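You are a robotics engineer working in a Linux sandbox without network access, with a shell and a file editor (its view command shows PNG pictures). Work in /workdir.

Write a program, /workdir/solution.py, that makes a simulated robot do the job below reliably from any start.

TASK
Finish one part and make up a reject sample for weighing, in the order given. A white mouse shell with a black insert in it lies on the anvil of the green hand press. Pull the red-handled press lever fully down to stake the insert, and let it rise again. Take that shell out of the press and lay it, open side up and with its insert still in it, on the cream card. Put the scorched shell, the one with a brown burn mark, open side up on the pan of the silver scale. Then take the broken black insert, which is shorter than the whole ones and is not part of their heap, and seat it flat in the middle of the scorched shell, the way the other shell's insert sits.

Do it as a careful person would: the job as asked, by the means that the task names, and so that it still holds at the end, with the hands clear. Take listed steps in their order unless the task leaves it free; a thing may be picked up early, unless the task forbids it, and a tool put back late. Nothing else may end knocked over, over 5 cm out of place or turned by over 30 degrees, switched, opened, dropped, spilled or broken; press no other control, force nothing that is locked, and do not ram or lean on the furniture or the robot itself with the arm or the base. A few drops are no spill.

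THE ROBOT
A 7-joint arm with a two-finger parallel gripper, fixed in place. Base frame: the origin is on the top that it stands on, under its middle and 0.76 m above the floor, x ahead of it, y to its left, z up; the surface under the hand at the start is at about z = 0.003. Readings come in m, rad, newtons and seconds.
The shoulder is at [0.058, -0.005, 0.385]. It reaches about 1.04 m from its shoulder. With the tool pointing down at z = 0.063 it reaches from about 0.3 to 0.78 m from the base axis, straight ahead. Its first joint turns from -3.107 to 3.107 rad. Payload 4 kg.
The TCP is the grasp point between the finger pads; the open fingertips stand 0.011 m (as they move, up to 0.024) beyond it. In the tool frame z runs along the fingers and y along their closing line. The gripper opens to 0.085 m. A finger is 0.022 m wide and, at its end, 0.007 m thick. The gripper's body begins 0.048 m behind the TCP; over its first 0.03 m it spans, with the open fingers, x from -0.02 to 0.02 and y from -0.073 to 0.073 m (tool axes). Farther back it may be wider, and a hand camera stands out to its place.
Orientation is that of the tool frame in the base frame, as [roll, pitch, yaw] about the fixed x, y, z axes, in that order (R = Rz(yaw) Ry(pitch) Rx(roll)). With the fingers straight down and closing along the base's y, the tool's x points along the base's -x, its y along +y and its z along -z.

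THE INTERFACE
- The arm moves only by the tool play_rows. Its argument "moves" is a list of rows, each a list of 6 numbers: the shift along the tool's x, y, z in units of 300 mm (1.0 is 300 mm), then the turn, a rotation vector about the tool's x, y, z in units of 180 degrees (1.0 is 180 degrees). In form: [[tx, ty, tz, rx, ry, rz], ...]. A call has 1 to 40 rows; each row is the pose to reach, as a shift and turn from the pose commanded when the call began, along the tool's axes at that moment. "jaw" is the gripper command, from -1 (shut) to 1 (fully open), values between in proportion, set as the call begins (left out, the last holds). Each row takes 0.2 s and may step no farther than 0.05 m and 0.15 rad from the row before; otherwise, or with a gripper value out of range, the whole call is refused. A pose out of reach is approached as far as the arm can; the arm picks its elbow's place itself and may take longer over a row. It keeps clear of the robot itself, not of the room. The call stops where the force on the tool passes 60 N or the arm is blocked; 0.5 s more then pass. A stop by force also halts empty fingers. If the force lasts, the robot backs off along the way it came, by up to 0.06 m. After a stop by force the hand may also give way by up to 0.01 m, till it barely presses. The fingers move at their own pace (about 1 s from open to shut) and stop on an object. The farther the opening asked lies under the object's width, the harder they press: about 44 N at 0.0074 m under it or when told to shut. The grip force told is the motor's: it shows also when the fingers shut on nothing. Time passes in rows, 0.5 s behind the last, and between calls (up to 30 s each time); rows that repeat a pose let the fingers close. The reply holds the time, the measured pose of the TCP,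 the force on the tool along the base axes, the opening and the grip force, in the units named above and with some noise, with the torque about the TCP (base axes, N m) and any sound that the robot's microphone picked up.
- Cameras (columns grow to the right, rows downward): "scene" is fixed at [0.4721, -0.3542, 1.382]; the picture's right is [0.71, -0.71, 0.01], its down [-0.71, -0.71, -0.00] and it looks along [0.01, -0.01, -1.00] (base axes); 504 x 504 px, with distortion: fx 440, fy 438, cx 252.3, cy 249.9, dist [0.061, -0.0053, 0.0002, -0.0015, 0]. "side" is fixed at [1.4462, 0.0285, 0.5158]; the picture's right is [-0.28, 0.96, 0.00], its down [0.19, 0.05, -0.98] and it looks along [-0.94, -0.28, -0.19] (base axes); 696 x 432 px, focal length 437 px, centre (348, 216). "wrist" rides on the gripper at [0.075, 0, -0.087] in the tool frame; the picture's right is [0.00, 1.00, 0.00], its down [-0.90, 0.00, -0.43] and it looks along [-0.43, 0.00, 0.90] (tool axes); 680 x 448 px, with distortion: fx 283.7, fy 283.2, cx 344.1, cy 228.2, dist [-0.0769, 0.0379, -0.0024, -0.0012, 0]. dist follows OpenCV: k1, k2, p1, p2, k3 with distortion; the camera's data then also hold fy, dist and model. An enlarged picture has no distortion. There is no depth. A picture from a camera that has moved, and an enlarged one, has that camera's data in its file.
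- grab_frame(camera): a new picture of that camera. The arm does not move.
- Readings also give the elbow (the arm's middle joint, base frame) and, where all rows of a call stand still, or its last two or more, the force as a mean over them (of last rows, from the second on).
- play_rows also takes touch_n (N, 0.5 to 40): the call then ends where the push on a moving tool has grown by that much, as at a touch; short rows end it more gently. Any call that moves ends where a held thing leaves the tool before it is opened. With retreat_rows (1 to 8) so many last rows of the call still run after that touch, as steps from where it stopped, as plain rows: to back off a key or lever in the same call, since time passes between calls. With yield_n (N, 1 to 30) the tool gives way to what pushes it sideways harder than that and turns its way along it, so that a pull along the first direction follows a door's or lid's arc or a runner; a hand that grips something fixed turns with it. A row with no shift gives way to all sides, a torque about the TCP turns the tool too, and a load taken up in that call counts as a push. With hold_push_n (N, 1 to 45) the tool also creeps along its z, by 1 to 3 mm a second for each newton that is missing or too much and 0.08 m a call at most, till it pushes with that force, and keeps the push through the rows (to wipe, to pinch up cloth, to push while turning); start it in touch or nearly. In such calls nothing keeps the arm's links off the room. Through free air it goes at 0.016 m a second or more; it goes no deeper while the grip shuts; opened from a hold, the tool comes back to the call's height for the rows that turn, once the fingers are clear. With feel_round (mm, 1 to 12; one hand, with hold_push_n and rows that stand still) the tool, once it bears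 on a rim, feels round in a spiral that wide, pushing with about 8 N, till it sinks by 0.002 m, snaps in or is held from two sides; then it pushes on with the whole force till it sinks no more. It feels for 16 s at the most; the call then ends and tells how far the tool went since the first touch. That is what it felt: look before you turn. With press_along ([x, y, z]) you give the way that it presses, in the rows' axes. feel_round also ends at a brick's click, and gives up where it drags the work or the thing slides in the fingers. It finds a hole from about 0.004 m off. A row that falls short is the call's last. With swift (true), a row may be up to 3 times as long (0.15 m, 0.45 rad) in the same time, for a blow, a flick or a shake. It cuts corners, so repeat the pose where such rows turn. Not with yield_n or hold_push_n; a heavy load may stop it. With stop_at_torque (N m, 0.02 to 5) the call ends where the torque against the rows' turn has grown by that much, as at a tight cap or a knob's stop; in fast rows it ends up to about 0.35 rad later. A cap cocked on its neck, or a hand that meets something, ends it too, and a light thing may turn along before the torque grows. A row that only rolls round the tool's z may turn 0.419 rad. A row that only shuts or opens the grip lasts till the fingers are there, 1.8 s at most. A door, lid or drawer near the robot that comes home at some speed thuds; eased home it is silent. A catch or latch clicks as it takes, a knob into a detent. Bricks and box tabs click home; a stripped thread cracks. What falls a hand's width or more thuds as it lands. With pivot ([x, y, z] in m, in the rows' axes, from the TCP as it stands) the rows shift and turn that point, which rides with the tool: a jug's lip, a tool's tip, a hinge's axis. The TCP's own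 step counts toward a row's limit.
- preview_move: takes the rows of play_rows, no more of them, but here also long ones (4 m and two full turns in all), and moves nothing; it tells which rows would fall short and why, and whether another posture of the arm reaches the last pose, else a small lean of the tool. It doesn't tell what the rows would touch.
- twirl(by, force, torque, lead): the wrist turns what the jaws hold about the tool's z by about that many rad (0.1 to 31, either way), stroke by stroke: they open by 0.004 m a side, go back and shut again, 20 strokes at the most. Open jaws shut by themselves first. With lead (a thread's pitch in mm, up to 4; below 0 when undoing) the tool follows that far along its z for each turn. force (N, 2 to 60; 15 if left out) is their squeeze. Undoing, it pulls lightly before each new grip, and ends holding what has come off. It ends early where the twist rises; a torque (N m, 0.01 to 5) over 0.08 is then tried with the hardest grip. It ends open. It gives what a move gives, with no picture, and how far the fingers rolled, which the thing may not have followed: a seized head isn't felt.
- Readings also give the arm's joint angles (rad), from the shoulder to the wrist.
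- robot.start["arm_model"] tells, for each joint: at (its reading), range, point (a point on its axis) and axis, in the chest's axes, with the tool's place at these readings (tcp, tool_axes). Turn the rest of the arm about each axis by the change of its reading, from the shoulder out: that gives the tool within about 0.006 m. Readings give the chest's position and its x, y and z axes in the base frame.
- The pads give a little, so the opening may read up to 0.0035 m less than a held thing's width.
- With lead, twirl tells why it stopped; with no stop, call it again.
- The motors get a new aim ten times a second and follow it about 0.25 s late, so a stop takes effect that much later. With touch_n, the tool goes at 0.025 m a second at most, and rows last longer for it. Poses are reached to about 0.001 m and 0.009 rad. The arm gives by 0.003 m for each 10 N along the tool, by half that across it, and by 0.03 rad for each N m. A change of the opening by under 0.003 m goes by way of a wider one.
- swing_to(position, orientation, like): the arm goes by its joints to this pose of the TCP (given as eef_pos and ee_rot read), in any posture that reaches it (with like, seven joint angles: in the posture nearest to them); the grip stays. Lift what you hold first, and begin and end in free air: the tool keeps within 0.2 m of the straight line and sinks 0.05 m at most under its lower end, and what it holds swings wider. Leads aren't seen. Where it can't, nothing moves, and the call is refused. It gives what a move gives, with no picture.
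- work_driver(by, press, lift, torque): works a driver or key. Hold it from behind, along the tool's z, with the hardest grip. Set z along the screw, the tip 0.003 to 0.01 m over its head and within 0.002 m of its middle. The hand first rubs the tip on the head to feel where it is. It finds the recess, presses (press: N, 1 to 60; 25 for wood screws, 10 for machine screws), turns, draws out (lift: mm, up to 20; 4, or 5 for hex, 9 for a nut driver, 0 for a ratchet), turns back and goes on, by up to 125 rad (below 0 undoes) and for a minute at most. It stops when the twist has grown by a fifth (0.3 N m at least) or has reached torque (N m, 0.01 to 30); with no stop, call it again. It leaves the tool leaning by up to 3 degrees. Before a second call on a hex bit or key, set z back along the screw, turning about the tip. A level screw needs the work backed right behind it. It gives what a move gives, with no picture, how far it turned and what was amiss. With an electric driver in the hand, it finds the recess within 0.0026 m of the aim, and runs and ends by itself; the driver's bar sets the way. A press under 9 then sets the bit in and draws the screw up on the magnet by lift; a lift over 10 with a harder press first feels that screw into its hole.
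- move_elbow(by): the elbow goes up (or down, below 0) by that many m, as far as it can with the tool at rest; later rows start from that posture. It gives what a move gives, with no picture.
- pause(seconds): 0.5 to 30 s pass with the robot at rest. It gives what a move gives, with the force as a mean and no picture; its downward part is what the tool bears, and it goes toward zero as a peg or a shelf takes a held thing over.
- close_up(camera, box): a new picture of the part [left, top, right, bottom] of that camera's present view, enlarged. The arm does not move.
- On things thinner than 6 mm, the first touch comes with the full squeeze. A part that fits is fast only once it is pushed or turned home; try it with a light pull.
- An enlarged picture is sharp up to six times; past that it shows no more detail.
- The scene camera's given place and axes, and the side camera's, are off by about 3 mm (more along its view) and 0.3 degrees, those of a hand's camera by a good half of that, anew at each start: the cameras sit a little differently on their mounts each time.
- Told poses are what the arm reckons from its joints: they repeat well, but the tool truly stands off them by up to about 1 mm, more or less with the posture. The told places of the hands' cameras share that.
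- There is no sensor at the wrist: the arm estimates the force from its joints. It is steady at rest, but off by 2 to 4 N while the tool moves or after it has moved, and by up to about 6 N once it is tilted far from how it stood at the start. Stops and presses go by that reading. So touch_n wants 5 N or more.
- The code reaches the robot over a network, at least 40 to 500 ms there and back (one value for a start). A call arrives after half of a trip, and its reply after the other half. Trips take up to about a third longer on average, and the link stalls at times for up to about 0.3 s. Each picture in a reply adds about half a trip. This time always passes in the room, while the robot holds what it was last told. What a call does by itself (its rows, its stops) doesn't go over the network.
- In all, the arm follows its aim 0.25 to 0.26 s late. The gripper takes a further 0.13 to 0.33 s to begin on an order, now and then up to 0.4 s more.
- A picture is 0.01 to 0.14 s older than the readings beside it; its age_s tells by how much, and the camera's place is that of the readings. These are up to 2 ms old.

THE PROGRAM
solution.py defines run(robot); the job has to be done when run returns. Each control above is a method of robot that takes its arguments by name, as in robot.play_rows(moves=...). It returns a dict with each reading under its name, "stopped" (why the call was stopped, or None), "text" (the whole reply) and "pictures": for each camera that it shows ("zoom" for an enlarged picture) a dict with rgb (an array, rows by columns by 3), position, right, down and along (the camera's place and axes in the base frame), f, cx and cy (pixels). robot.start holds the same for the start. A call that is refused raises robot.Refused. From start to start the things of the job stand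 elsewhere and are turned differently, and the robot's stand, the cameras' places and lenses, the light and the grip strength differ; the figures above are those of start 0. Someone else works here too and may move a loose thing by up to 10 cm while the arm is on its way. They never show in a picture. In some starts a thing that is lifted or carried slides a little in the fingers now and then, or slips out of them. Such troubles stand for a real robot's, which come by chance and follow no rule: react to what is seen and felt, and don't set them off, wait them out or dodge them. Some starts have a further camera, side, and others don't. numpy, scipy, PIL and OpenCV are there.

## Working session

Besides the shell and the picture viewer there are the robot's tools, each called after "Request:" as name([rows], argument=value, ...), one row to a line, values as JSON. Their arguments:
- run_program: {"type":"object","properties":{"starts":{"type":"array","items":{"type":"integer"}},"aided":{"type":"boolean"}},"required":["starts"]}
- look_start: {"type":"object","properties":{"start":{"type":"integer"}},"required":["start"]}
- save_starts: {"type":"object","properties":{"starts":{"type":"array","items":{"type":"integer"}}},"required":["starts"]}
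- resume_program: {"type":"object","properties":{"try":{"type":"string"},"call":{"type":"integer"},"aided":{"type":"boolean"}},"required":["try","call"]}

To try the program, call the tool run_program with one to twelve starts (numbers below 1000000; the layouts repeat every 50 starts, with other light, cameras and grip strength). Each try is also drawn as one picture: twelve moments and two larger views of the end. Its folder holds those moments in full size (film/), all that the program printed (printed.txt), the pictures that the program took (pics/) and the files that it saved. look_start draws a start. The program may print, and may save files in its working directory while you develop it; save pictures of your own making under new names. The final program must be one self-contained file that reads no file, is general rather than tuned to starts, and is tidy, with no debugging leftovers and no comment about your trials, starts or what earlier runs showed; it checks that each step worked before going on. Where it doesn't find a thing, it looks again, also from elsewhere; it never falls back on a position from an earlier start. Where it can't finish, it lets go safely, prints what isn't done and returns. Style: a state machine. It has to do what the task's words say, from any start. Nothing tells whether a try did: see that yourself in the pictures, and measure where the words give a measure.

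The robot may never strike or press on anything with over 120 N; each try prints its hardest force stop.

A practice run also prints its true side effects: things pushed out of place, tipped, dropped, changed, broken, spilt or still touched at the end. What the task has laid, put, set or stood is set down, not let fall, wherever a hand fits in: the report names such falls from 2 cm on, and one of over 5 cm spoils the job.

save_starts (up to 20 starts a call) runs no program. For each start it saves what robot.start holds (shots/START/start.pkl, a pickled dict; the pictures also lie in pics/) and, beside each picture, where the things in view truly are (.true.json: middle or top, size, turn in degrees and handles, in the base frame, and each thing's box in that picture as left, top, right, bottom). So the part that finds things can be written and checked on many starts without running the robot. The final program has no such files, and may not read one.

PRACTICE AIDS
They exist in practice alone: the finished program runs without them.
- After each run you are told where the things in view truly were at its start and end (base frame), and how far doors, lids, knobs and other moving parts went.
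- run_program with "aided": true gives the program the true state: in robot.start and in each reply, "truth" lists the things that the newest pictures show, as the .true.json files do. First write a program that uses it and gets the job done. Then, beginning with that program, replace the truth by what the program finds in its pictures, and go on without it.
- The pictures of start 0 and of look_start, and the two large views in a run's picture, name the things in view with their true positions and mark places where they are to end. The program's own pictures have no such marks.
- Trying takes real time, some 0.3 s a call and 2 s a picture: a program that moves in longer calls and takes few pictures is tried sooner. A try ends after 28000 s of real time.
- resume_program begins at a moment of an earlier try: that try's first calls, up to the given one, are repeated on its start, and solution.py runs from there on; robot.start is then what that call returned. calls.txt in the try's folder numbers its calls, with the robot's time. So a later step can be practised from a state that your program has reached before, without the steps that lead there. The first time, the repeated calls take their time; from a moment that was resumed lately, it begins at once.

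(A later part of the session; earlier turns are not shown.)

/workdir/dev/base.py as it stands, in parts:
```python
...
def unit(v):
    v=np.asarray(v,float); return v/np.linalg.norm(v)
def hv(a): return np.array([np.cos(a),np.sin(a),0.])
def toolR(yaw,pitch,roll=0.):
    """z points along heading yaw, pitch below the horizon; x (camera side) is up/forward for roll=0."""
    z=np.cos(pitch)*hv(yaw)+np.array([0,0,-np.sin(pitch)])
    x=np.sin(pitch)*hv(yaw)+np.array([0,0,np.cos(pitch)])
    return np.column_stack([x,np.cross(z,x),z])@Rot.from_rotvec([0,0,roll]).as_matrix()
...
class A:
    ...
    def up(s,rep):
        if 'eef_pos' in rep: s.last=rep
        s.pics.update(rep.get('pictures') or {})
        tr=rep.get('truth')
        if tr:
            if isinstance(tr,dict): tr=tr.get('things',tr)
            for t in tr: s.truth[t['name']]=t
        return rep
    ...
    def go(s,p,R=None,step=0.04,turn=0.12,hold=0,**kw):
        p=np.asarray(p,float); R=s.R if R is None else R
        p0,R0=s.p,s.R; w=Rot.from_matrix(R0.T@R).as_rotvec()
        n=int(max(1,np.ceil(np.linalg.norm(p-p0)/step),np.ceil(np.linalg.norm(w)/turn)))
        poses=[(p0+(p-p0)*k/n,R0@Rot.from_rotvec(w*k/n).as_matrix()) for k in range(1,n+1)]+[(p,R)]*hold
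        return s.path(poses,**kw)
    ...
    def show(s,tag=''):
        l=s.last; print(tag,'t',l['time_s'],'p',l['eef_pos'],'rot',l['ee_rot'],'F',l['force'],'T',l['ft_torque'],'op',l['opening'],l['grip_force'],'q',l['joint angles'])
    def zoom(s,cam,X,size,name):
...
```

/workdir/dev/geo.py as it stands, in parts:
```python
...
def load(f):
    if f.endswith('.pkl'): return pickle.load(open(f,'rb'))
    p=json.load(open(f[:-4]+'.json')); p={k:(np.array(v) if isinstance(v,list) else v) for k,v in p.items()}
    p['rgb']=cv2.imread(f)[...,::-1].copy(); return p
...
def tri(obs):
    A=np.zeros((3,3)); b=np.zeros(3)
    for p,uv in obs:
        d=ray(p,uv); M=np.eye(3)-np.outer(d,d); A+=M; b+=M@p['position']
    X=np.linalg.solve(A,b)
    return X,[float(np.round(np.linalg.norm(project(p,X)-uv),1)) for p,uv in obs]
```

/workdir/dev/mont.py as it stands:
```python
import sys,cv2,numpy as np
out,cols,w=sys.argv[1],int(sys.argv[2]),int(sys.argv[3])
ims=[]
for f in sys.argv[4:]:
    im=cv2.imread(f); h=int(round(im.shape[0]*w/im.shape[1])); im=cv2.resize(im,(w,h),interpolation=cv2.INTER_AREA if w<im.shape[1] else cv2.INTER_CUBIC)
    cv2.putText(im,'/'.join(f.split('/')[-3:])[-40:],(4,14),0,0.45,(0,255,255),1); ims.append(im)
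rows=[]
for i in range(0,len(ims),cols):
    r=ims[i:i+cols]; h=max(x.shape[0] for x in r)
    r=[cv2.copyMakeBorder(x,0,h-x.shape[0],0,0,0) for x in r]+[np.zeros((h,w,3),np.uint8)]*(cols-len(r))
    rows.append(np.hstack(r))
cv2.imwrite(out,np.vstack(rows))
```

View /tmp/a.png

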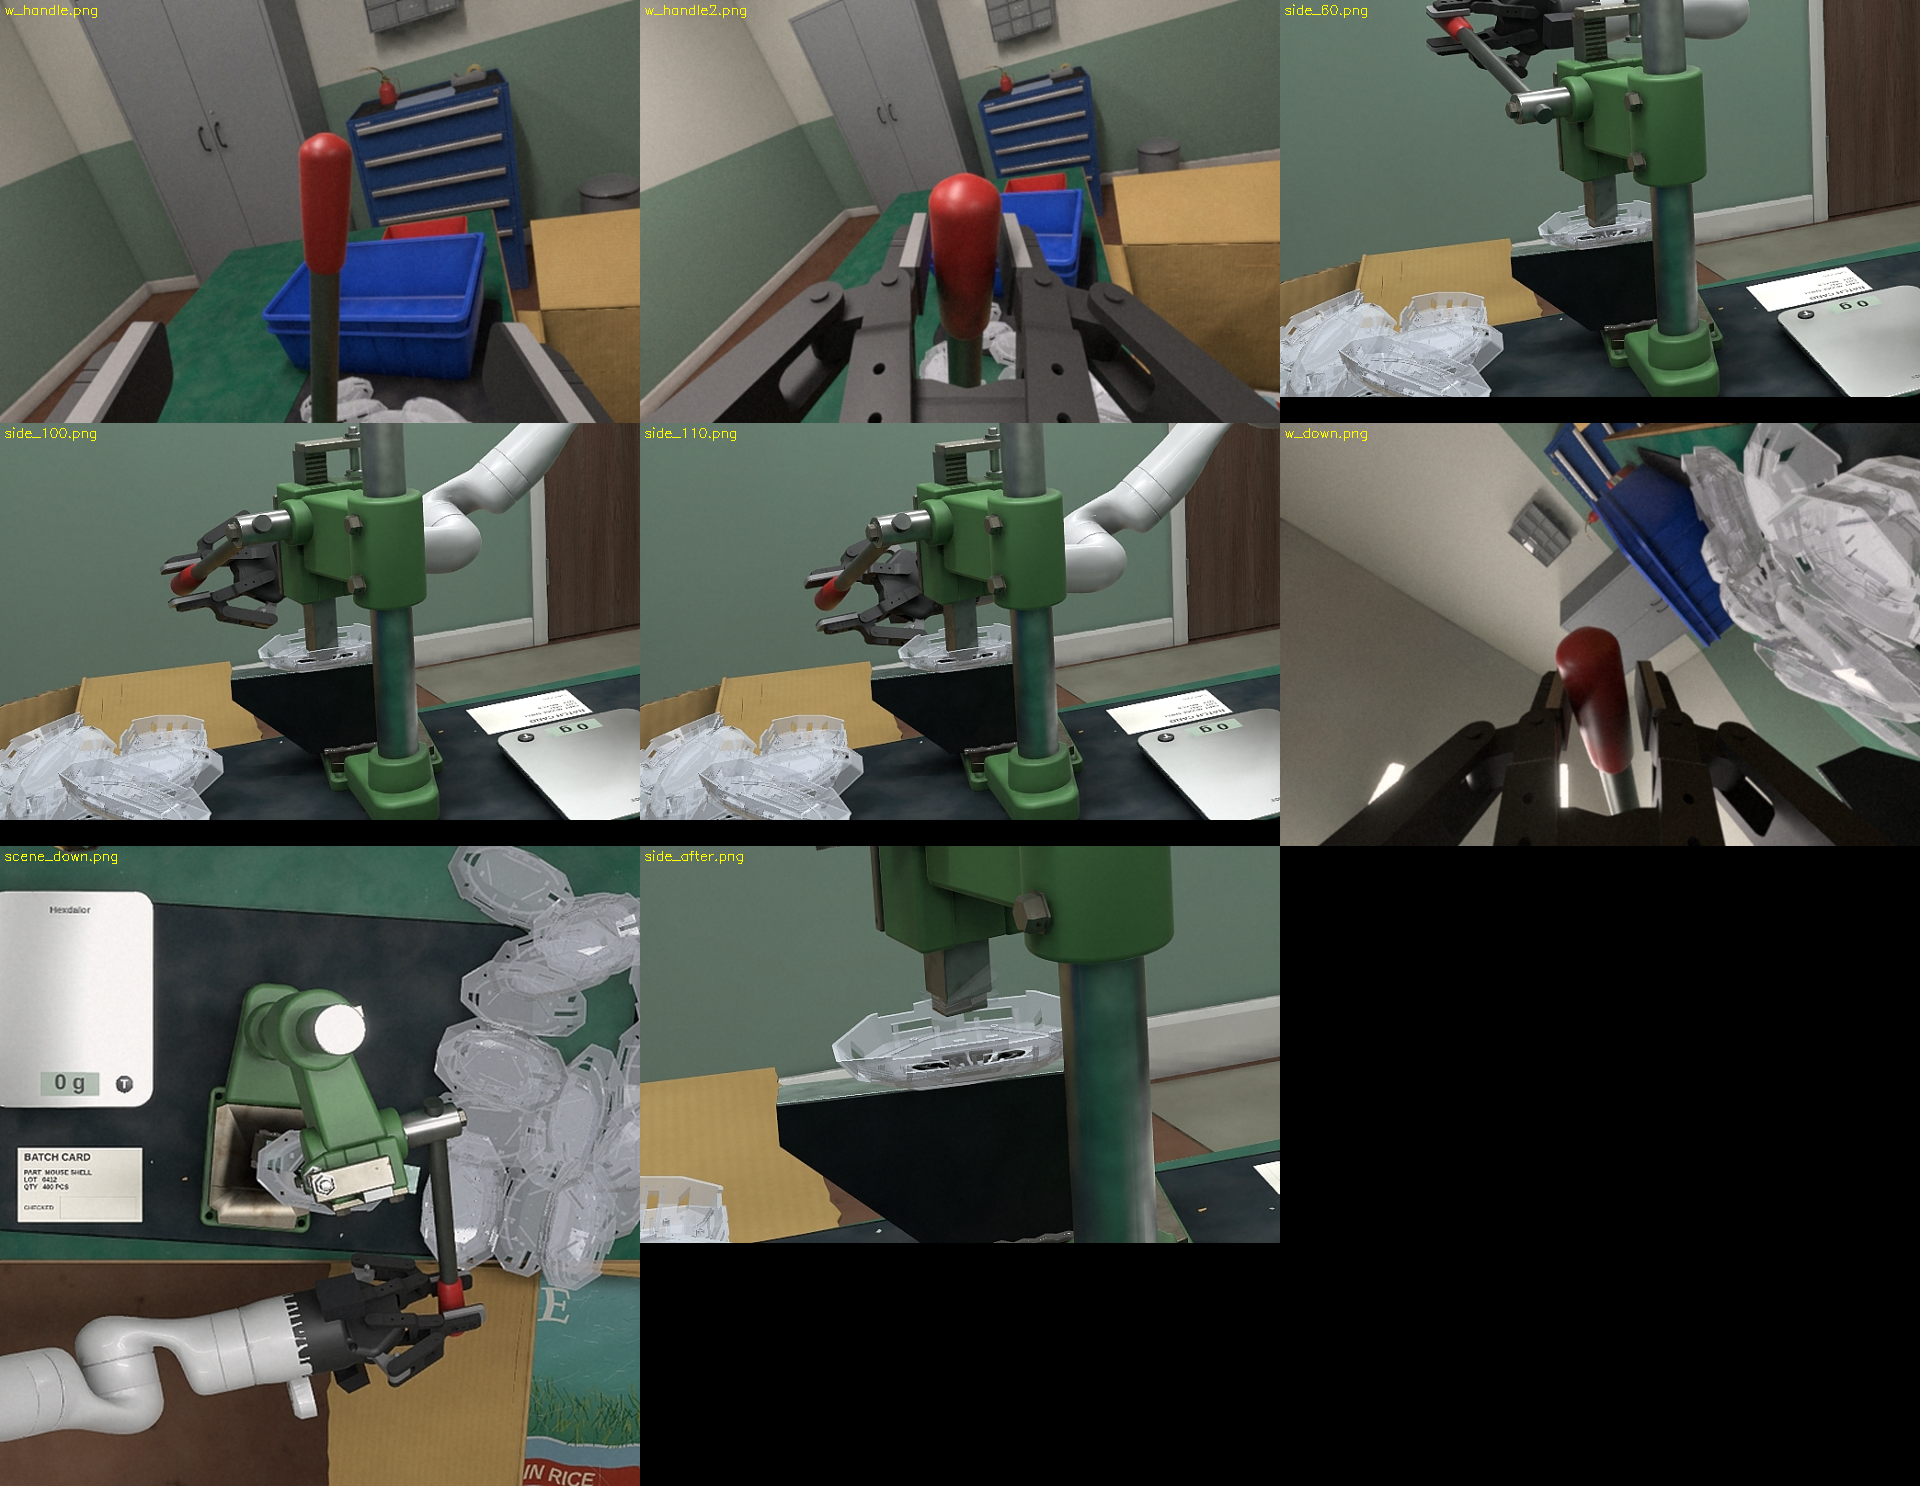

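```bash
cd /workdir/dev; cat > kin.py <<'E'
from base import *
from scipy.optimize import least_squares
class Kin:
    def __init__(s,start):
        m=start['arm_model']; c=np.array(start['chest position'])
        s.at=np.array(m['at']); s.rng=np.array(m['range']); s.pt=np.array(m['point'])+c; s.ax=np.array([unit(a) for a in m['axis']])
        s.tcp=np.array(m['tcp'])+c; s.R=Rot.from_matrix(np.array(m['tool_axes']).T).as_matrix()
    def fk(s,q):
        R=np.eye(3); t=np.zeros(3); P=[]; Ax=[]
        for i in range(7):
            P.append(R@s.pt[i]+t); Ax.append(R@s.ax[i])
            Ri=cv2.Rodrigues(s.ax[i]*(q[i]-s.at[i]))[0]
            t=t+R@(s.pt[i]-Ri@s.pt[i]); R=R@Ri
        return R@s.tcp+t,R@s.R,np.array(P),np.array(Ax)
    def ik(s,p,R,q0,m=0.03,n=100):
        q=np.clip(np.array(q0,float),s.rng[:,0]+m,s.rng[:,1]-m)
        for it in range(n):
            pp,RR,P,Ax=s.fk(q)
            e=np.r_[p-pp,0.3*cv2.Rodrigues(R@RR.T)[0].ravel()]
            if np.linalg.norm(e)<3e-4: return q
            J=np.vstack([np.cross(Ax,pp-P).T,0.3*Ax.T])
            for _ in range(3):
                dq=J.T@np.linalg.solve(J@J.T+1e-4*np.eye(6),e)
                bad=((q>=s.rng[:,1]-m)&(dq>0))|((q<=s.rng[:,0]+m)&(dq<0))
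                if not bad.any(): break
                J[:,bad]=0
            dq*=min(1,0.4/max(1e-9,np.abs(dq).max())); q=np.clip(q+dq,s.rng[:,0]+m,s.rng[:,1]-m)
        return None
E
python3 - <<'E'
from kin import *
np.set_printoptions(precision=2,suppress=True,linewidth=200)
for i in (0,11,30):
    st=pickle.load(open(f'../shots/{i}/start.pkl','rb')); K=Kin(st); print(i,K.pt[0],K.at,K.rng[0])
p,R,P,Ax=K.fk([-1.466, 1.656, -0.675, 0.859, 1.299, -0.768, -2.573]); print(p,Rot.from_matrix(R).as_euler('xyz'),P)
rs=np.random.RandomState(0)
def best(p,R):
    out=[]
    for k in range(40):
        q0=np.array([np.arctan2(p[1],p[0]),0.7,0,1.8,0,0,0])+rs.randn(7)*[0.7,0.3,0.8,0.3,1.5,1,1.5]
        q=K.ik(p,R,q0)
        if q is not None and q[1]>0: out.append((K.fk(q)[2][3][2],q))
    out.sort(key=lambda x:-x[0]); return out[0] if out else None
for card,yaw in(((0.27,-0.38),-45),((0.302,-0.4),-39),((0.307,-0.376),-52),((0.354,-0.452),-45)):
    for dy in (0,20,-20,50):
        y=np.radians(yaw+dy); R=toolR(y,np.radians(50),np.pi/2)
        p=np.array([*card,0.02])-hv(y)*0.055-R[:,2]*0.018
        print(card,dy,R[:,0],best(p,R))
E
```

```text
0 [0.06 0.   0.26] [-0.45  0.06  0.46  1.28 -0.03  1.81 -2.25] [-3.05  3.05]
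11 [ 0.06 -0.    0.26] [ 0.68  0.08  0.07  1.13 -0.01  1.94  2.53] [-3.05  3.05]
30 [0.06 0.   0.26] [-1.19  0.14  0.36  1.19 -0.05  1.82 -1.61] [-3.05  3.05]
[ 0.53 -0.75  0.17] [-1.52  0.74 -2.1 ] [[ 0.06  0.    0.26]
 [ 0.05 -0.    0.38]
 [ 0.07 -0.21  0.37]
 [ 0.1  -0.42  0.35]
 [ 0.21 -0.53  0.22]
 [ 0.27 -0.59  0.15]
 [ 0.41 -0.68  0.16]]
(0.27, -0.38) 0 [-0.71 -0.71  0.  ] None
(0.27, -0.38) 20 [-0.42 -0.91  0.  ] (np.float64(0.5652070504581639), array([-1.66,  1.13,  0.03,  2.37,  0.94, -0.89, -1.14]))
(0.27, -0.38) -20 [-0.91 -0.42  0.  ] None
(0.27, -0.38) 50 [ 0.09 -1.    0.  ] (np.float64(0.583273011279313), array([-1.7 ,  1.08,  0.01,  1.95, -1.23,  0.74,  1.41]))
(0.302, -0.4) 0 [-0.63 -0.78  0.  ] (np.float64(0.5451733517475994), array([-1.44,  1.18, -0.02,  2.47,  0.5 , -1.11, -1.18]))
(0.302, -0.4) 20 [-0.33 -0.95  0.  ] (np.float64(0.5794375162730798), array([-1.62,  1.09, -0.02,  2.24, -2.07,  0.76,  1.85]))
(0.302, -0.4) -20 [-0.86 -0.52  0.  ] None
(0.302, -0.4) 50 [ 0.19 -0.98  0.  ] (np.float64(0.5758414913621575), array([-1.61,  1.1 ,  0.01,  1.8 ,  2.05, -0.79, -1.91]))
(0.307, -0.376) 0 [-0.79 -0.62  0.  ] None
(0.307, -0.376) 20 [-0.53 -0.85  0.  ] (np.float64(0.5455514282293036), array([-1.51,  1.18, -0.03,  2.47,  0.61, -1.05, -1.09]))
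(0.307, -0.376) -20 [-0.95 -0.31  0.  ] None
(0.307, -0.376) 50 [-0.03 -1.    0.  ] (np.float64(0.5849544635117625), array([-1.64,  1.07, -0.03,  2.08, -1.56,  0.67,  1.58]))
(0.354, -0.452) 0 [-0.71 -0.71  0.  ] (np.float64(0.5714168968184555), array([-1.17,  1.11,  0.02,  2.33,  0.33, -0.98, -1.46]))
(0.354, -0.452) 20 [-0.42 -0.91  0.  ] (np.float64(0.584093427840052), array([-1.42,  1.08,  0.  ,  2.15,  0.91, -0.75, -1.47]))
(0.354, -0.452) -20 [-0.91 -0.42  0.  ] (np.float64(0.5691991559740924), array([-0.87,  1.12, -0.01,  2.35, -0.21, -1.01, -1.66]))
(0.354, -0.452) 50 [ 0.09 -1.    0.  ] (np.float64(0.5695403689759938), array([-1.48,  1.12,  0.04,  1.71, -1.22,  0.79,  1.12]))
```

```bash
cd /workdir/dev; python3 - <<'E'
from geo import *
d='../runs/003_start0/'
a,b,c,sd,sp,sc=[load(d+n+'.pkl') for n in('w_press','w_shell','w_shell2','side_shell','side_press','scene_press')]
def u(p,x,y,x0,y0):
    s=p['rgb'].shape[1]/800; return (p,np.array([(x-x0+.5)*s-.5,(y-y0+.5)*s-.5]))
A=lambda x,y:u(a,x,y,0,0); B=lambda x,y:u(b,x,y,800,0); C=lambda x,y:u(c,x,y,0,528); SD=lambda x,y:u(sd,x,y,800,0); SP=lambda x,y:u(sp,x,y,0,0); SC=lambda x,y:u(sc,x,y,0,497)
V={'side bolt head':[A(411,168),B(1237,124),C(371,601)],
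'head bottom rear':[A(364,194),B(1098,178),C(311,660)],
'head bottom front':[A(420,182),B(1262,152),C(408,660)],
'plate bottom':[B(1290,145),C(421,657)],
'punch rear':[B(1165,235),C(374,750)],
'punch front':[B(1213,228),C(409,750)],
'anvil near L':[A(376,290),B(1140,417),C(326,866)],
'shell end L':[B(1160,411),C(293,819)],
'col top':[SP(455,132),SC(396,639)],
'handle top':[SP(313,33),SC(757,1004)],
'hub end':[SP(333,244),SC(610,790)],
'bracket bolt':[SP(432,137),SC(383,914)],
}
piv=np.array([0.621,-0.604,0]); ay=np.radians(-30.8); sh=np.array([0.537,-0.595,0]); sy=np.radians(-49)
for k,v in V.items():
    X,e=tri(v)
    print('%-18s'%k,'press a,f,z',np.round(np.array([(X-piv)@hv(ay),(X-piv)@hv(ay-np.pi/2),X[2]])*1000,1),'shell',np.round(np.array([(X-sh)@hv(sy),(X-sh)@hv(sy+np.pi/2)])*1000,1),e)
E
```

```text
side bolt head     press a,f,z [-112.8   31.8  216. ] shell [-35.3  -7.9] [3.0, 7.1, 0.7]
head bottom rear   press a,f,z [-96.7   2.2 193.5] shell [-29.3  25.2] [2.0, 2.5, 1.8]
head bottom front  press a,f,z [-99.8  43.6 194.9] shell [-19.3 -15.1] [2.4, 5.0, 1.7]
plate bottom       press a,f,z [-104.4   49.8  196.7] shell [-21.7 -22.4] [3.4, 2.2]
punch rear         press a,f,z [-79.8  22.9 151.6] shell [-6.7 10.8] [1.3, 0.9]
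punch front        press a,f,z [-81.3  39.1 152.3] shell [-3.2 -5.1] [3.7, 2.6]
anvil near L       press a,f,z [-110.     3.7  104. ] shell [-41.5  19.6] [2.7, 9.5, 3.9]
shell end L        press a,f,z [-136.     3.5  138.7] shell [-66.2  11.7] [3.5, 2.5]
col top            press a,f,z [-80.9 -99.8 402.5] shell [-46.1 127. ] [1.4, 2.5]
handle top         press a,f,z [-4.000e-01  6.430e+01  5.064e+02] shell [81.7 -3.7] [1.4, 2.9]
hub end            press a,f,z [ 2.180e+01 -2.000e-01  2.786e+02] shell [82.5 64.5] [2.7, 4.3]
bracket bolt       press a,f,z [-112.2   14.8  384. ] shell [-40.1   8.4] [1.3, 2.5]
```

```bash
cd /workdir; cat dev/kin.py | grep -v "^from base" > dev/_k.py; cat >> dev/_k.py <<'E'
def jaw(w): return float(np.clip(w/0.085*2-1,-1,1))
def tip(w): return np.sqrt(0.0575**2-(w/2-0.0055)**2)-0.033
def eul(R): return [float(x) for x in Rot.from_matrix(R).as_euler('xyz')]
def tr(a,name,cam='scene'):
    rep=a.up(a.r.grab_frame(camera=cam))
    for t in rep['truth']:
        if t['name'] in name: print('   truth',t['name'],t.get('centre'),t.get('yaw'),t.get('tilt'),t.get('foot_top_z'),t.get('now'))
E
cat > dev/e3.py <<'E'
def run(robot):
    a=A(robot); T=a.truth
    tr(a,[],'side'); tr(a,[])
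    sh=np.array(T['mouse shell']['centre']); sy=np.radians(T['mouse shell']['yaw']); sh[2]=0.115
    card=np.array(T['batch card']['centre']); cy=np.radians(T['batch card']['yaw'])
    def pinch(c,yaw,depth=0.016,pitch=55):
        R=toolR(yaw+np.radians(50),np.radians(pitch),np.pi/2)
        rim=c+hv(yaw)*-0.0495+hv(yaw+np.pi/2)*-0.0232+[0,0,0.0245]
        return rim+R[:,2]*(depth-tip(0)),R
    p,R=pinch(sh,sy)
    a.up(robot.swing_to(position=list(p-R[:,2]*0.12),orientation=eul(R),like=[-1.5,1.0,0,1.6,-1.2,0.8,1.2])); a.show()
    a.go(p-R[:,2]*0.04,R,jaw=jaw(0.022)); a.go(p-R[:,2]*0.04,R); a.show()
    a.zoom('wrist',sh+[0,0,0.02],0.16,'w0')
    a.go(p,R,touch_n=6,step=0.01); a.show(); print(p)
    a.zoom('wrist',sh+[0,0,0.02],0.16,'w1'); a.zoom('side',sh+[0,0,0.03],0.3,'s1')
    a.go(p,R,jaw=-1,hold=5); a.show()
    tr(a,['mouse shell','button insert'],'wrist')
    a.zoom('wrist',sh+[0,0,0.02],0.16,'w2'); a.zoom('side',sh+[0,0,0.03],0.3,'s2')
    a.go(p+[0,0,0.004],R); a.show(); tr(a,['mouse shell','button insert'],'wrist')
    out=-hv(sy)*0.10
    a.go(p+[0,0,0.004]+out,R,step=0.01); a.show(); tr(a,['mouse shell','button insert'],'wrist')
    a.zoom('wrist',sh+out+[0,0,0.02],0.16,'w3'); a.zoom('side',sh+out+[0,0,0.03],0.3,'s3')
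    card[2]=0.004
    p2,R2=pinch(card,cy)
    a.go(p2+[0,0,0.115],R2,step=0.02); a.go(p2+[0,0,0.015],R2,step=0.02); a.show()
    rep=a.go(p2+[0,0,-0.006],R2,step=0.002,touch_n=5); a.show(); print(p2,rep['text'])
    tr(a,['mouse shell','button insert'],'wrist')
    a.zoom('side',card,0.25,'s4')
    a.go(a.p+[0,0,0.001],R2,jaw=jaw(0.012),hold=4); a.show()
    tr(a,['mouse shell','button insert'],'wrist')
    a.zoom('wrist',card,0.16,'w5')
    a.go(a.p-R2[:,2]*0.06,R2,step=0.01); a.show()
    tr(a,['mouse shell','button insert'],'wrist')
    a.zoom('wrist',card,0.16,'w6')
E
cat dev/base.py dev/_k.py dev/e3.py > solution.py; tail -5 runs/004_start0/calls.txt
```

```text
55 64.3 s play_rows
56 66.3 s play_rows
57 67.6 s play_rows
58 67.8 s grab_frame
59 68.1 s close_up
```

Request:
resume_program(try="004_start0", call=57, aided=true)

```text
start 0: the program ran to its end; ended at 103 s after 40 calls; force stops 0; side effects: none; picture: runs/005_start0/film.png
truly, at the start (base frame, m): press lever middle [0.606, -0.625, 0.364], turned to -0.0 degrees (shut 0.0, open 110.0); mouse shell middle [0.537, -0.595, 0.129], turned -49.0 degrees; batch card middle [0.354, -0.452, 0.003], turned -45.0 degrees; scorched mouse shell middle [0.609, -0.157, 0.014], turned -81.0 degrees; bench scale pan top [0.494, -0.298, 0.021], turned -45.0 degrees; broken button insert middle [0.554, 0.066, 0.002], turned -88.0 degrees; mouse shell seat top [0.609, -0.157, 0.002], turned -81.0 degrees
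truly, at the end (base frame, m): press lever middle [0.606, -0.625, 0.364], turned to -0.0 degrees (shut 0.0, open 110.0); mouse shell middle [0.357, -0.453, 0.018], turned -46.0 degrees; batch card middle [0.353, -0.453, 0.003], turned -45.0 degrees; scorched mouse shell middle [0.609, -0.157, 0.014], turned -81.0 degrees; bench scale pan top [0.494, -0.298, 0.021], turned -45.0 degrees; broken button insert middle [0.554, 0.066, 0.002], turned -88.0 degrees; mouse shell seat top [0.609, -0.157, 0.002], turned -81.0 degrees; button insert middle [0.357, -0.453, 0.007], turned -46.0 degrees; button insert middle [0.257, -0.329, 0.013], turned -136.0 degrees; button insert middle [0.255, -0.319, 0.007], turned -143.0 degrees; button insert middle [0.23, -0.313, 0.018], turned -16.0 degrees; button insert middle [0.263, -0.299, 0.026], turned -131.0 degrees; button insert middle [0.269, -0.299, 0.022], turned 105.0 degrees; button insert middle [0.298, -0.31, 0.005], turned 2.0 degrees; button insert middle [0.24, -0.299, 0.016], turned 15.0 degrees; button insert middle [0.201, -0.311, 0.008], turned 94.0 degrees
truly, parts that move: press lever turns from 0 (shut) to 110 (open) degrees: -0 at the start, -0 to 105.7 on the way, -0 at the end; press ram slides from 0 (shut) to 31 (open) mm: 0 at the start, 0 to 29.4 on the way, 0 at the end; bench scale tare button slides from 0 (shut) to 2 (open) mm: -0 at the start, -0 to -0 on the way, -0 at the end
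down': array([ 0.1858,  0.0549, -0.9811]), 'along': array([-0.9409, -0.2778, -0.1938]), 'f': 2195.3, 'cx': 614.2, 'cy': -256.2, 'age_s': 0.107}
 t 99.7 p [0.298, -0.4335, 0.0303] rot [-2.532, 0.0, -1.482] F [1.1, 0.2, 3.2] T [-0.15, 0.63, 0.3] op 0.012 0.1 q [-1.009, 1.182, 0.654, 1.819, -1.595, 1.185, 1.21]
   truth mouse shell [0.357, -0.453, 0.018] -46.0 0 [0.003, 0.032] None
   truth button insert [0.357, -0.453, 0.007] -46.0 0 [0.005, 0.009] None
   truth button insert [0.257, -0.329, 0.013] -136.0 11 [0.005, 0.02] None
   truth button insert [0.298, -0.31, 0.005] 2.0 0 [0.003, 0.007] None
   truth button insert [0.255, -0.319, 0.007] -143.0 5 [0.003, 0.012] None
   truth button insert [0.23, -0.313, 0.018] -16.0 8 [0.013, 0.023] None
   truth button insert [0.269, -0.299, 0.022] 105.0 8 [0.015, 0.028] None
   truth button insert [0.263, -0.299, 0.026] -131.0 8 [0.019, 0.032] None
   truth button insert [0.24, -0.299, 0.016] 15.0 172 [0.01, 0.022] None
   truth button insert [0.287, -0.285, 0.011] -32.0 174 [0.005, 0.016] None
w5 [135, 51, 439, 355] (449, 680, 3) {'position': array([ 0.2543, -0.5133,  0.1023]), 'right': array([-0.817 , -0.0723, -0.5721]), 'down': array([-0.3244,  0.8779,  0.3523]), 'along': array([ 0.4767,  0.4735, -0.7406]), 'f': 403.5, 'cx': 424.7, 'cy': 260.4, 'age_s': 0.045}
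 t 102.4 p [0.2635, -0.4368, 0.08] rot [-2.532, 0.0, -1.484] F [0.3, -0.1, 1.6] T [0.03, 0.43, 0.17] op 0.012 0.1 q [-1.054, 1.079, 0.714, 1.852, -1.477, 1.236, 1.189]
   truth mouse shell [0.357, -0.453, 0.018] -46.0 0 [0.003, 0.032] None
   truth button insert [0.357, -0.453, 0.007] -46.0 0 [0.005, 0.009] None
   truth button insert [0.257, -0.329, 0.013] -136.0 11 [0.005, 0.02] None
   truth button insert [0.255, -0.319, 0.007] -143.0 5 [0.003, 0.012] None
   truth button insert [0.23, -0.313, 0.018] -16.0 8 [0.013, 0.023] None
   truth button insert [0.263, -0.299, 0.026] -131.0 8 [0.019, 0.032] None
   truth button insert [0.298, -0.31, 0.005] 2.0 0 [0.003, 0.007] None
   truth button insert [0.269, -0.299, 0.022] 105.0 8 [0.015, 0.028] None
   truth button insert [0.24, -0.299, 0.016] 15.0 172 [0.01, 0.022] None
   truth button insert [0.201, -0.311, 0.008] 94.0 13 [0.003, 0.013] None
w6 [191, 62, 413, 285] (449, 680, 3) {'position': array([ 0.2198, -0.5166,  0.1516]), 'right': array([-0.8171, -0.0725, -0.5719]), 'down': array([-0.3247,  0.8776,  0.3526]), 'along': array([ 0.4763,  0.4738, -0.7407]), 'f': 554.7, 'cx': 424.9, 'cy': 334.8, 'age_s': 0.027}
```

```bash
cd /workdir/runs/005_start0; grep "^ t \|truth mouse\|STOP\|stopped\|heard\|insert \[0.[345].*, -0.[45]" printed.txt | cut -c1-200; python3 /workdir/dev/mont.py /tmp/a.png 3 600 w0.png w1.png s1.png w2.png s2.png w3.png s3.png s4.png w6.png
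```

```text
 t 75.5 p [0.4134, -0.5735, 0.2444] rot [-2.531, 0.0, -1.557] F [0.2, -0.3, 2.5] T [-0.02, 0.44, 0.21] op 0.0853 0.0 q [-0.909, 0.993, 0.808, 1.204, -1.318, 1.37, 0.33]
 t 78.0 p [0.4588, -0.5732, 0.1789] rot [-2.531, -0.002, -1.559] F [1.4, 0.9, 1.9] T [-0.18, 0.53, 0.21] op 0.022 0.0 q [-0.874, 1.1, 0.745, 1.18, -1.381, 1.253, 0.333]
 t 80.8 p [0.4827, -0.573, 0.1465] rot [-2.531, 0.002, -1.55] F [-0.9, 0.8, 3.3] T [-0.27, 0.39, 0.25] op 0.022 0.1 q [-0.855, 1.169, 0.737, 1.129, -1.419, 1.223, 0.321]
 t 83.9 p [0.4824, -0.5725, 0.1458] rot [-2.531, 0.002, -1.55] F [-0.1, 0.8, 2.3] T [-0.15, 0.45, 0.2] op 0.002 38.0 q [-0.855, 1.169, 0.737, 1.134, -1.421, 1.222, 0.325]
   truth mouse shell [0.539, -0.596, 0.137] -52.0 10 [0.111, 0.163] None
   truth button insert [0.54, -0.596, 0.127] -52.0 10 [0.12, 0.134] None
   truth mouse shell [0.616, -0.738, 0.034] -147.0 11 [0.006, 0.062] None
   truth mouse shell [0.619, -0.733, 0.024] -148.0 3 [0.007, 0.042] None
   truth mouse shell [0.622, -0.731, 0.017] -148.0 0 [0.003, 0.031] None
 t 86.2 p [0.482, -0.5736, 0.1506] rot [-2.532, 0.003, -1.559] F [0.2, 1.2, 1.7] T [-0.18, 0.42, 0.0] op 0.002 38.1 q [-0.853, 1.162, 0.738, 1.133, -1.415, 1.223, 0.311]
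   truth mouse shell [0.538, -0.597, 0.142] -52.0 10 [0.116, 0.168] None
   truth button insert [0.54, -0.597, 0.131] -52.0 10 [0.125, 0.138] None
   truth mouse shell [0.616, -0.738, 0.034] -147.0 11 [0.006, 0.062] None
   truth mouse shell [0.619, -0.733, 0.024] -148.0 3 [0.007, 0.042] None
   truth mouse shell [0.622, -0.731, 0.017] -148.0 0 [0.003, 0.031] None
 t 89.3 p [0.4176, -0.497, 0.1502] rot [-2.531, 0.0, -1.55] F [0.2, 0.5, 1.7] T [-0.08, 0.33, 0.14] op 0.002 37.4 q [-0.815, 1.014, 0.733, 1.562, -1.452, 1.18, 0.632]
   truth mouse shell [0.473, -0.521, 0.141] -51.0 10 [0.115, 0.166] None
   truth button insert [0.475, -0.52, 0.131] -51.0 10 [0.124, 0.137] None
 t 94.5 p [0.2982, -0.4345, 0.0492] rot [-2.529, 0.0, -1.484] F [0.1, 0.8, 1.5] T [-0.22, 0.4, 0.23] op 0.002 37.7 q [-1.002, 1.145, 0.674, 1.829, -1.567, 1.201, 1.183]
 t 97.1 p [0.2976, -0.4341, 0.0308] rot [-2.527, -0.002, -1.484] F [-0.6, 1.0, 5.5] T [-0.26, 0.38, 0.35] op 0.002 37.2 q [-1.014, 1.183, 0.654, 1.819, -1.597, 1.19, 1.215]
   truth mouse shell [0.355, -0.454, 0.023] -48.0 11 [-0.004, 0.049] None
   truth button insert [0.357, -0.453, 0.013] -47.0 11 [0.006, 0.02] None
 t 99.7 p [0.298, -0.4335, 0.0303] rot [-2.532, 0.0, -1.482] F [1.1, 0.2, 3.2] T [-0.15, 0.63, 0.3] op 0.012 0.1 q [-1.009, 1.182, 0.654, 1.819, -1.595, 1.185, 1.21]
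   truth mouse shell [0.357, -0.453, 0.018] -46.0 0 [0.003, 0.032] None
   truth button insert [0.357, -0.453, 0.007] -46.0 0 [0.005, 0.009] None
 t 102.4 p [0.2635, -0.4368, 0.08] rot [-2.532, 0.0, -1.484] F [0.3, -0.1, 1.6] T [0.03, 0.43, 0.17] op 0.012 0.1 q [-1.054, 1.079, 0.714, 1.852, -1.477, 1.236, 1.189]
   truth mouse shell [0.357, -0.453, 0.018] -46.0 0 [0.003, 0.032] None
   truth button insert [0.357, -0.453, 0.007] -46.0 0 [0.005, 0.009] None
```

View /tmp/a.png

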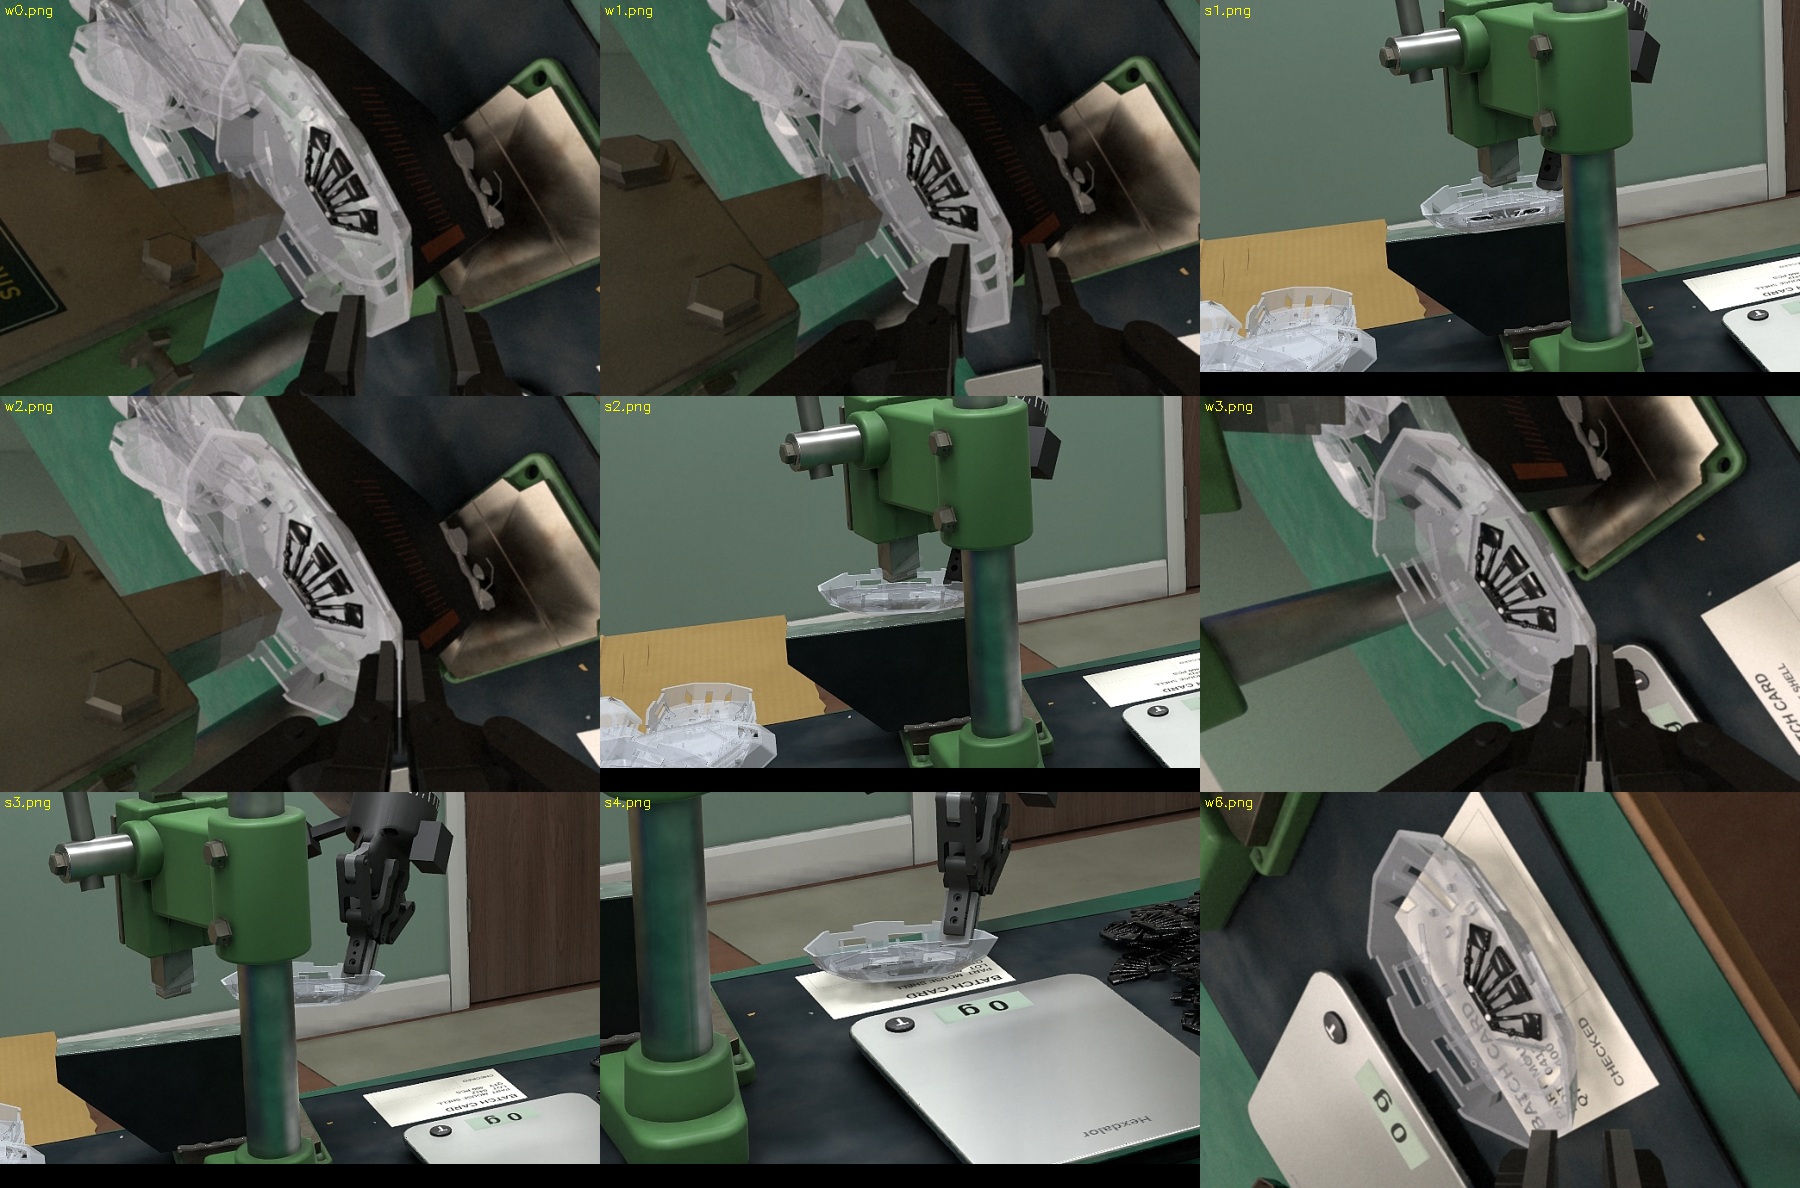

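```bash
cd /workdir/dev; cat > clr.py <<'E'
from kin import *
np.set_printoptions(precision=2,suppress=True,linewidth=200)
def box(x,y,b,n=6): 
    return np.array([[i,j,-k] for i in np.linspace(-x,x,n) for j in np.linspace(*y,n) for k in np.linspace(*b,n)])
G=[box(.011,(.011,.022),(0,.04)),box(.0135,(.005,.035),(.04,.055)),box(.0195,(.0,.03),(.045,.1)),box(.0375,(-.03,.03),(.1,.25)),box(.02,(0,.045),(.09,.25))]
for t in np.linspace(0,1,8): G.append(box(.01,(.031+t*.023,.043+t*.023),(.046+t*.04,.058+t*.04),3))
G=np.vstack(G); G=np.vstack([G,G*[1,-1,1]])
CAM=box(.02,(-.025,.025),(.10,.14))+[.075,0,0]
piv=np.array([0.621,-0.604,0]); ay=np.radians(-30.8); sh=np.array([0.537,-0.595,0.115]); sy=np.radians(-49)
def clear(P):
    Q=np.column_stack([(P-piv)@hv(ay),(P-piv)@hv(ay-np.pi/2),P[:,2]])
    out=[]
    for lo,hi in(((-.103,.002,.194),(-.055,.051,.31)),((-.114,.025,.209),(-.098,.039,.223)),((-.114,.025,.268),(-.098,.039,.282)),((-.10,.05,.2),(-.055,.06,.29)),((-.115,-.135,.19),(-.045,-.065,.31)),((-.1,-.1,.2),(-.06,.0,.31)),((-.088,.022,.15),(-.066,.044,.2))):
        out.append(np.linalg.norm(np.maximum(np.maximum(np.array(lo)-Q,Q-np.array(hi)),0),axis=1).min())
    return np.array(out)*1000
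def pinch(c,yaw,rim,head,slope,lean,roll=1):
    R=toolR(yaw+np.radians(head),np.radians(slope),roll*np.pi/2)
    t=c+hv(yaw)*rim[0]+hv(yaw+np.pi/2)*rim[1]+[0,0,rim[2]]+R[:,2]*0.013
    R=R@Rot.from_rotvec([0,np.radians(lean)*roll,0]).as_matrix()
    return t,R
st=pickle.load(open(f'../shots/0/start.pkl','rb')); K=Kin(st); rs=np.random.RandomState(0)
def best(p,R):
    out=[]
    for k in range(25):
        q0=np.array([np.arctan2(p[1],p[0]),0.7,0,1.8,0,0,0])+rs.randn(7)*[0.7,0.3,0.8,0.3,1.5,1,1.5]
        q=K.ik(p,R,q0)
        if q is not None and q[1]>0: out.append((K.fk(q)[2][3][2],q))
    out.sort(key=lambda x:-x[0]); return out[0][1] if out else None
for name,rim,head,slope,leans in(('diag',(-.0495,-.0232,.0245),53,55,(0,)),('diag',(-.0495,-.0232,.0245),53,65,(0,10,15,20,25)),('end',(-.062,0,.023),0,57,(0,-10))):
    for lean in leans:
        t,R=pinch(sh,sy,rim,head,slope,lean)
        print(name,slope,lean,'heading',np.degrees(np.arctan2(R[1,2],R[0,2])-sy).round(),'pitch',np.degrees(np.arcsin(-R[2,2])).round(),clear(t+np.vstack([G,CAM])@R.T))
        for card,y in(((0.27,-0.38,0.004),-45),((0.307,-0.376,.004),-52)):
            t,R=pinch(np.array(card),np.radians(y),rim,head,slope,lean); print('     ',best(t-R[:,2]*0.024,R))
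E
python3 clr.py
```

```text
diag 55 0 heading 53.0 pitch 55.0 [ 9.37  2.77 23.55 15.44 89.58 34.39 17.98]
      [-1.68  1.03 -0.07  2.03  1.94 -0.58 -1.76]
      [-1.73  1.05 -0.27  2.13  1.59 -0.38 -1.55]
diag 65 0 heading 53.0 pitch 65.0 [ 0.    0.   23.57 12.85 82.12 21.47 15.87]
      [-1.4   0.95  0.14  2.07 -1.33  0.57  1.35]
      [-1.4   0.94 -0.01  2.14 -1.6   0.43  1.43]
diag 65 10 heading 30.0 pitch 63.0 [ 6.85  0.   23.55 20.77 69.45 19.93 20.08]
      [-1.54  0.96 -0.03  2.25  1.13 -0.47 -1.06]
      [-1.37  0.96 -0.01  2.31  0.79 -0.55 -0.99]
diag 65 15 heading 21.0 pitch 61.0 [ 9.43  3.61 26.88 24.72 63.37 19.97 19.99]
      [-1.44  0.98  0.09  2.34  0.92 -0.67 -0.87]
      [-1.44  1.01 -0.14  2.39  0.43 -0.65 -0.62]
diag 65 20 heading 12.0 pitch 58.0 [11.86  8.78 32.69 27.76 57.53 19.94 19.99]
      [-1.49  1.03  0.03  2.41  0.68 -0.78 -0.61]
      [-1.26  1.05  0.04  2.47  0.42 -0.9  -0.71]
diag 65 25 heading 5.0 pitch 55.0 [14.11 14.33 39.88 31.17 51.97 21.17 20.09]
      [-1.45  1.1   0.07  2.49  0.57 -1.   -0.51]
      [-2.11  1.94 -1.31  2.5   2.56  1.5  -2.03]
end 57 0 heading -0.0 pitch 57.0 [12.69  6.66 26.98 29.37 48.73 19.93 24.32]
      None
      None
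end 57 -10 heading 18.0 pitch 56.0 [15.95  6.86 27.33 25.76 66.61 28.17 24.53]
      [-1.53  1.08  0.04  2.44  0.77 -0.86 -1.41]
      [-1.32  1.11  0.01  2.5  -2.67  1.    1.67]
```

```bash
cd /workdir; cat >> dev/_k.py <<'E'
def pinch(c,yaw,rim,head,slope,lean,roll=1,depth=0.013):
    R=toolR(yaw+np.radians(head),np.radians(slope),roll*np.pi/2)
    t=c+hv(yaw)*rim[0]+hv(yaw+np.pi/2)*rim[1]+[0,0,rim[2]]+R[:,2]*depth
    R=R@Rot.from_rotvec([0,np.radians(lean)*roll,0]).as_matrix()
    return t-R[:,2]*tip(0),R
def near(a,name,c,cam='wrist'):
    rep=a.up(a.r.grab_frame(camera=cam))
    ts=[t for t in rep['truth'] if t['name']==name]
    if not ts: print('   none',name); return None
    t=min(ts,key=lambda t:np.linalg.norm(np.array(t['centre'])-c))
    print('   truth',t['name'],t.get('centre'),t.get('yaw'),t.get('tilt'),t.get('foot_top_z')); return t
def swing(a,K,p,R):
    rs=np.random.RandomState(0); out=[]
    for k in range(30):
        q0=np.array([np.arctan2(p[1],p[0]),0.7,0,1.8,0,0,0])+rs.randn(7)*[0.5,0.3,0.5,0.3,1.2,1,1.5]
        q=K.ik(p,R,q0)
        if q is not None and q[1]>0: out.append((K.fk(q)[2][3][2]-0.03*q[4]**2-0.02*q[6]**2+0.1*min(abs(q[5]),0.8),q))
    q=max(out,key=lambda x:x[0])[1]
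    a.up(a.r.swing_to(position=[float(x) for x in p],orientation=eul(R),like=[float(x) for x in q])); a.show('swing %s'%q.round(2))
E
cat > dev/e4.py <<'E'
def run(robot):
    a=A(robot); T=a.truth; K=Kin(robot.start)
    sh=np.array(T['mouse shell']['centre']); sy=np.radians(T['mouse shell']['yaw']); sh[2]=0.115
    card=np.array(T['batch card']['centre']); cy=np.radians(T['batch card']['yaw']); card[2]=0.004
    sc=np.array(T['scorched mouse shell']['centre']); scy=np.radians(T['scorched mouse shell']['yaw']); sc[2]=0
    pan=np.array(T['bench scale pan']['top']); ins=np.array(T['broken button insert']['centre']); iy=np.radians(T['broken button insert']['yaw'])
    G=((-.0505,-.0222,.0245),53,65,20)
    p,R=pinch(sh,sy,*G)
    swing(a,K,p-R[:,2]*0.14,R)
    a.go(p-R[:,2]*0.04,R,jaw=jaw(0.018)); a.go(p-R[:,2]*0.04,R); a.show()
    a.go(p,R,touch_n=6,step=0.01); a.show()
    a.go(p,R,jaw=-1,hold=5); a.show(); near(a,'mouse shell',sh)
    a.zoom('wrist',sh+[0,0,0.02],0.16,'w2'); a.zoom('side',sh+[0,0,0.03],0.3,'s2')
    a.go(p+[0,0,0.003],R); a.show()
    out=-hv(sy)*0.10
    a.go(p+[0,0,0.003]+out,R,step=0.01); a.show(); near(a,'mouse shell',sh)
    p2,R2=pinch(card,cy,*G)
    a.go(p2+[0,0,0.115],R2,step=0.02); a.go(p2+[0,0,0.015],R2,step=0.02); a.show()
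    rep=a.go(p2+[0,0,-0.006],R2,step=0.002,touch_n=5); a.show(); print(p2); near(a,'mouse shell',card)
    a.go(a.p+[0,0,0.001],R2,jaw=jaw(0.012),hold=4); a.show()
    a.go(a.p-R2[:,2]*0.06,R2,step=0.01); a.show(); near(a,'mouse shell',card)
    a.go(a.p+[0,0,0.15])
    for nm,G in (('rear diag',((-.0495,-.0232,.0245),53,65,0)),('front diag',((.0525,-.0232,.024),136,62,0)),('side',((-.008,-.0375,.025),83,72,0))):
        p,R=pinch(sc,scy,*G)
        swing(a,K,p-R[:,2]*0.14,R)
        a.go(p-R[:,2]*0.04,R,jaw=jaw(0.018)); a.go(p-R[:,2]*0.04,R); a.show(nm)
        a.go(p,R,touch_n=6,step=0.01); a.show()
        a.go(p,R,jaw=-1,hold=5); a.show(); near(a,'scorched mouse shell',sc)
        a.go(p+[0,0,0.015],R); a.show(); near(a,'scorched mouse shell',sc); print(sc,np.degrees(scy))
        a.zoom('wrist',sc+[0,0,0.03],0.16,'w_'+nm[:4])
        a.go(p+[0,0,-0.006],R,step=0.002,touch_n=5); a.show()
        a.go(a.p+[0,0,0.001],R,jaw=jaw(0.012),hold=4)
        a.go(a.p-R[:,2]*0.14,R); t=near(a,'scorched mouse shell',sc)
        sc=np.array(t['centre']); scy=np.radians(t['yaw']); sc[2]=0
    # insert
    R=toolR(iy,np.pi/2)
    if R[:,0]@unit(ins*[1,1,0])<0: R=toolR(iy+np.pi,np.pi/2)
    swing(a,K,ins+[0,0,0.15],R)
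    p=ins*[1,1,0]+[0,0,tip(0.04)]
    a.go(p+[0,0,0.012],R,jaw=jaw(0.04)); a.go(p+[0,0,0.012],R)
    a.go(p-[0,0,0.005],R,step=0.002,touch_n=5); a.show(); print(p)
    a.go(a.p+[0,0,0.003],R); a.show()
    a.go(a.p,R,jaw=jaw(0.02),hold=5); a.show(); near(a,'broken button insert',ins)
    z0=a.p[2]
    a.go(a.p+[0,0,0.06],R); a.show(); near(a,'broken button insert',ins)
    a.zoom('wrist',a.p-[0,0,0.022],0.07,'w_ins')
    R2=Rot.from_rotvec([0,0,(scy-iy+np.pi)%(2*np.pi)-np.pi]).as_matrix()@R
    a.go([sc[0],sc[1],z0+0.06],R2,step=0.02); a.go([sc[0],sc[1],z0+0.015],R2); a.show(); near(a,'broken button insert',ins)
    a.zoom('wrist',sc,0.12,'w_ins2')
    a.go([sc[0],sc[1],z0-0.003],R2,step=0.002,touch_n=5); a.show(); near(a,'broken button insert',ins); near(a,'scorched mouse shell',sc)
    a.go(a.p+[0,0,0.001],R2,jaw=jaw(a.last['opening']+0.006),hold=4); a.show(); near(a,'broken button insert',ins); near(a,'scorched mouse shell',sc)
    a.go(a.p+[0,0,0.05],R2,step=0.01); a.show(); near(a,'broken button insert',ins); near(a,'scorched mouse shell',sc)
    a.go(a.p+[0,0,0.02]-R2[:,0]*0.05,R2,jaw=1,hold=3)
    a.zoom('wrist',sc,0.12,'w_ins3')
E
cat dev/base.py dev/_k.py dev/e4.py > solution.py
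```

```text
(no output)
```

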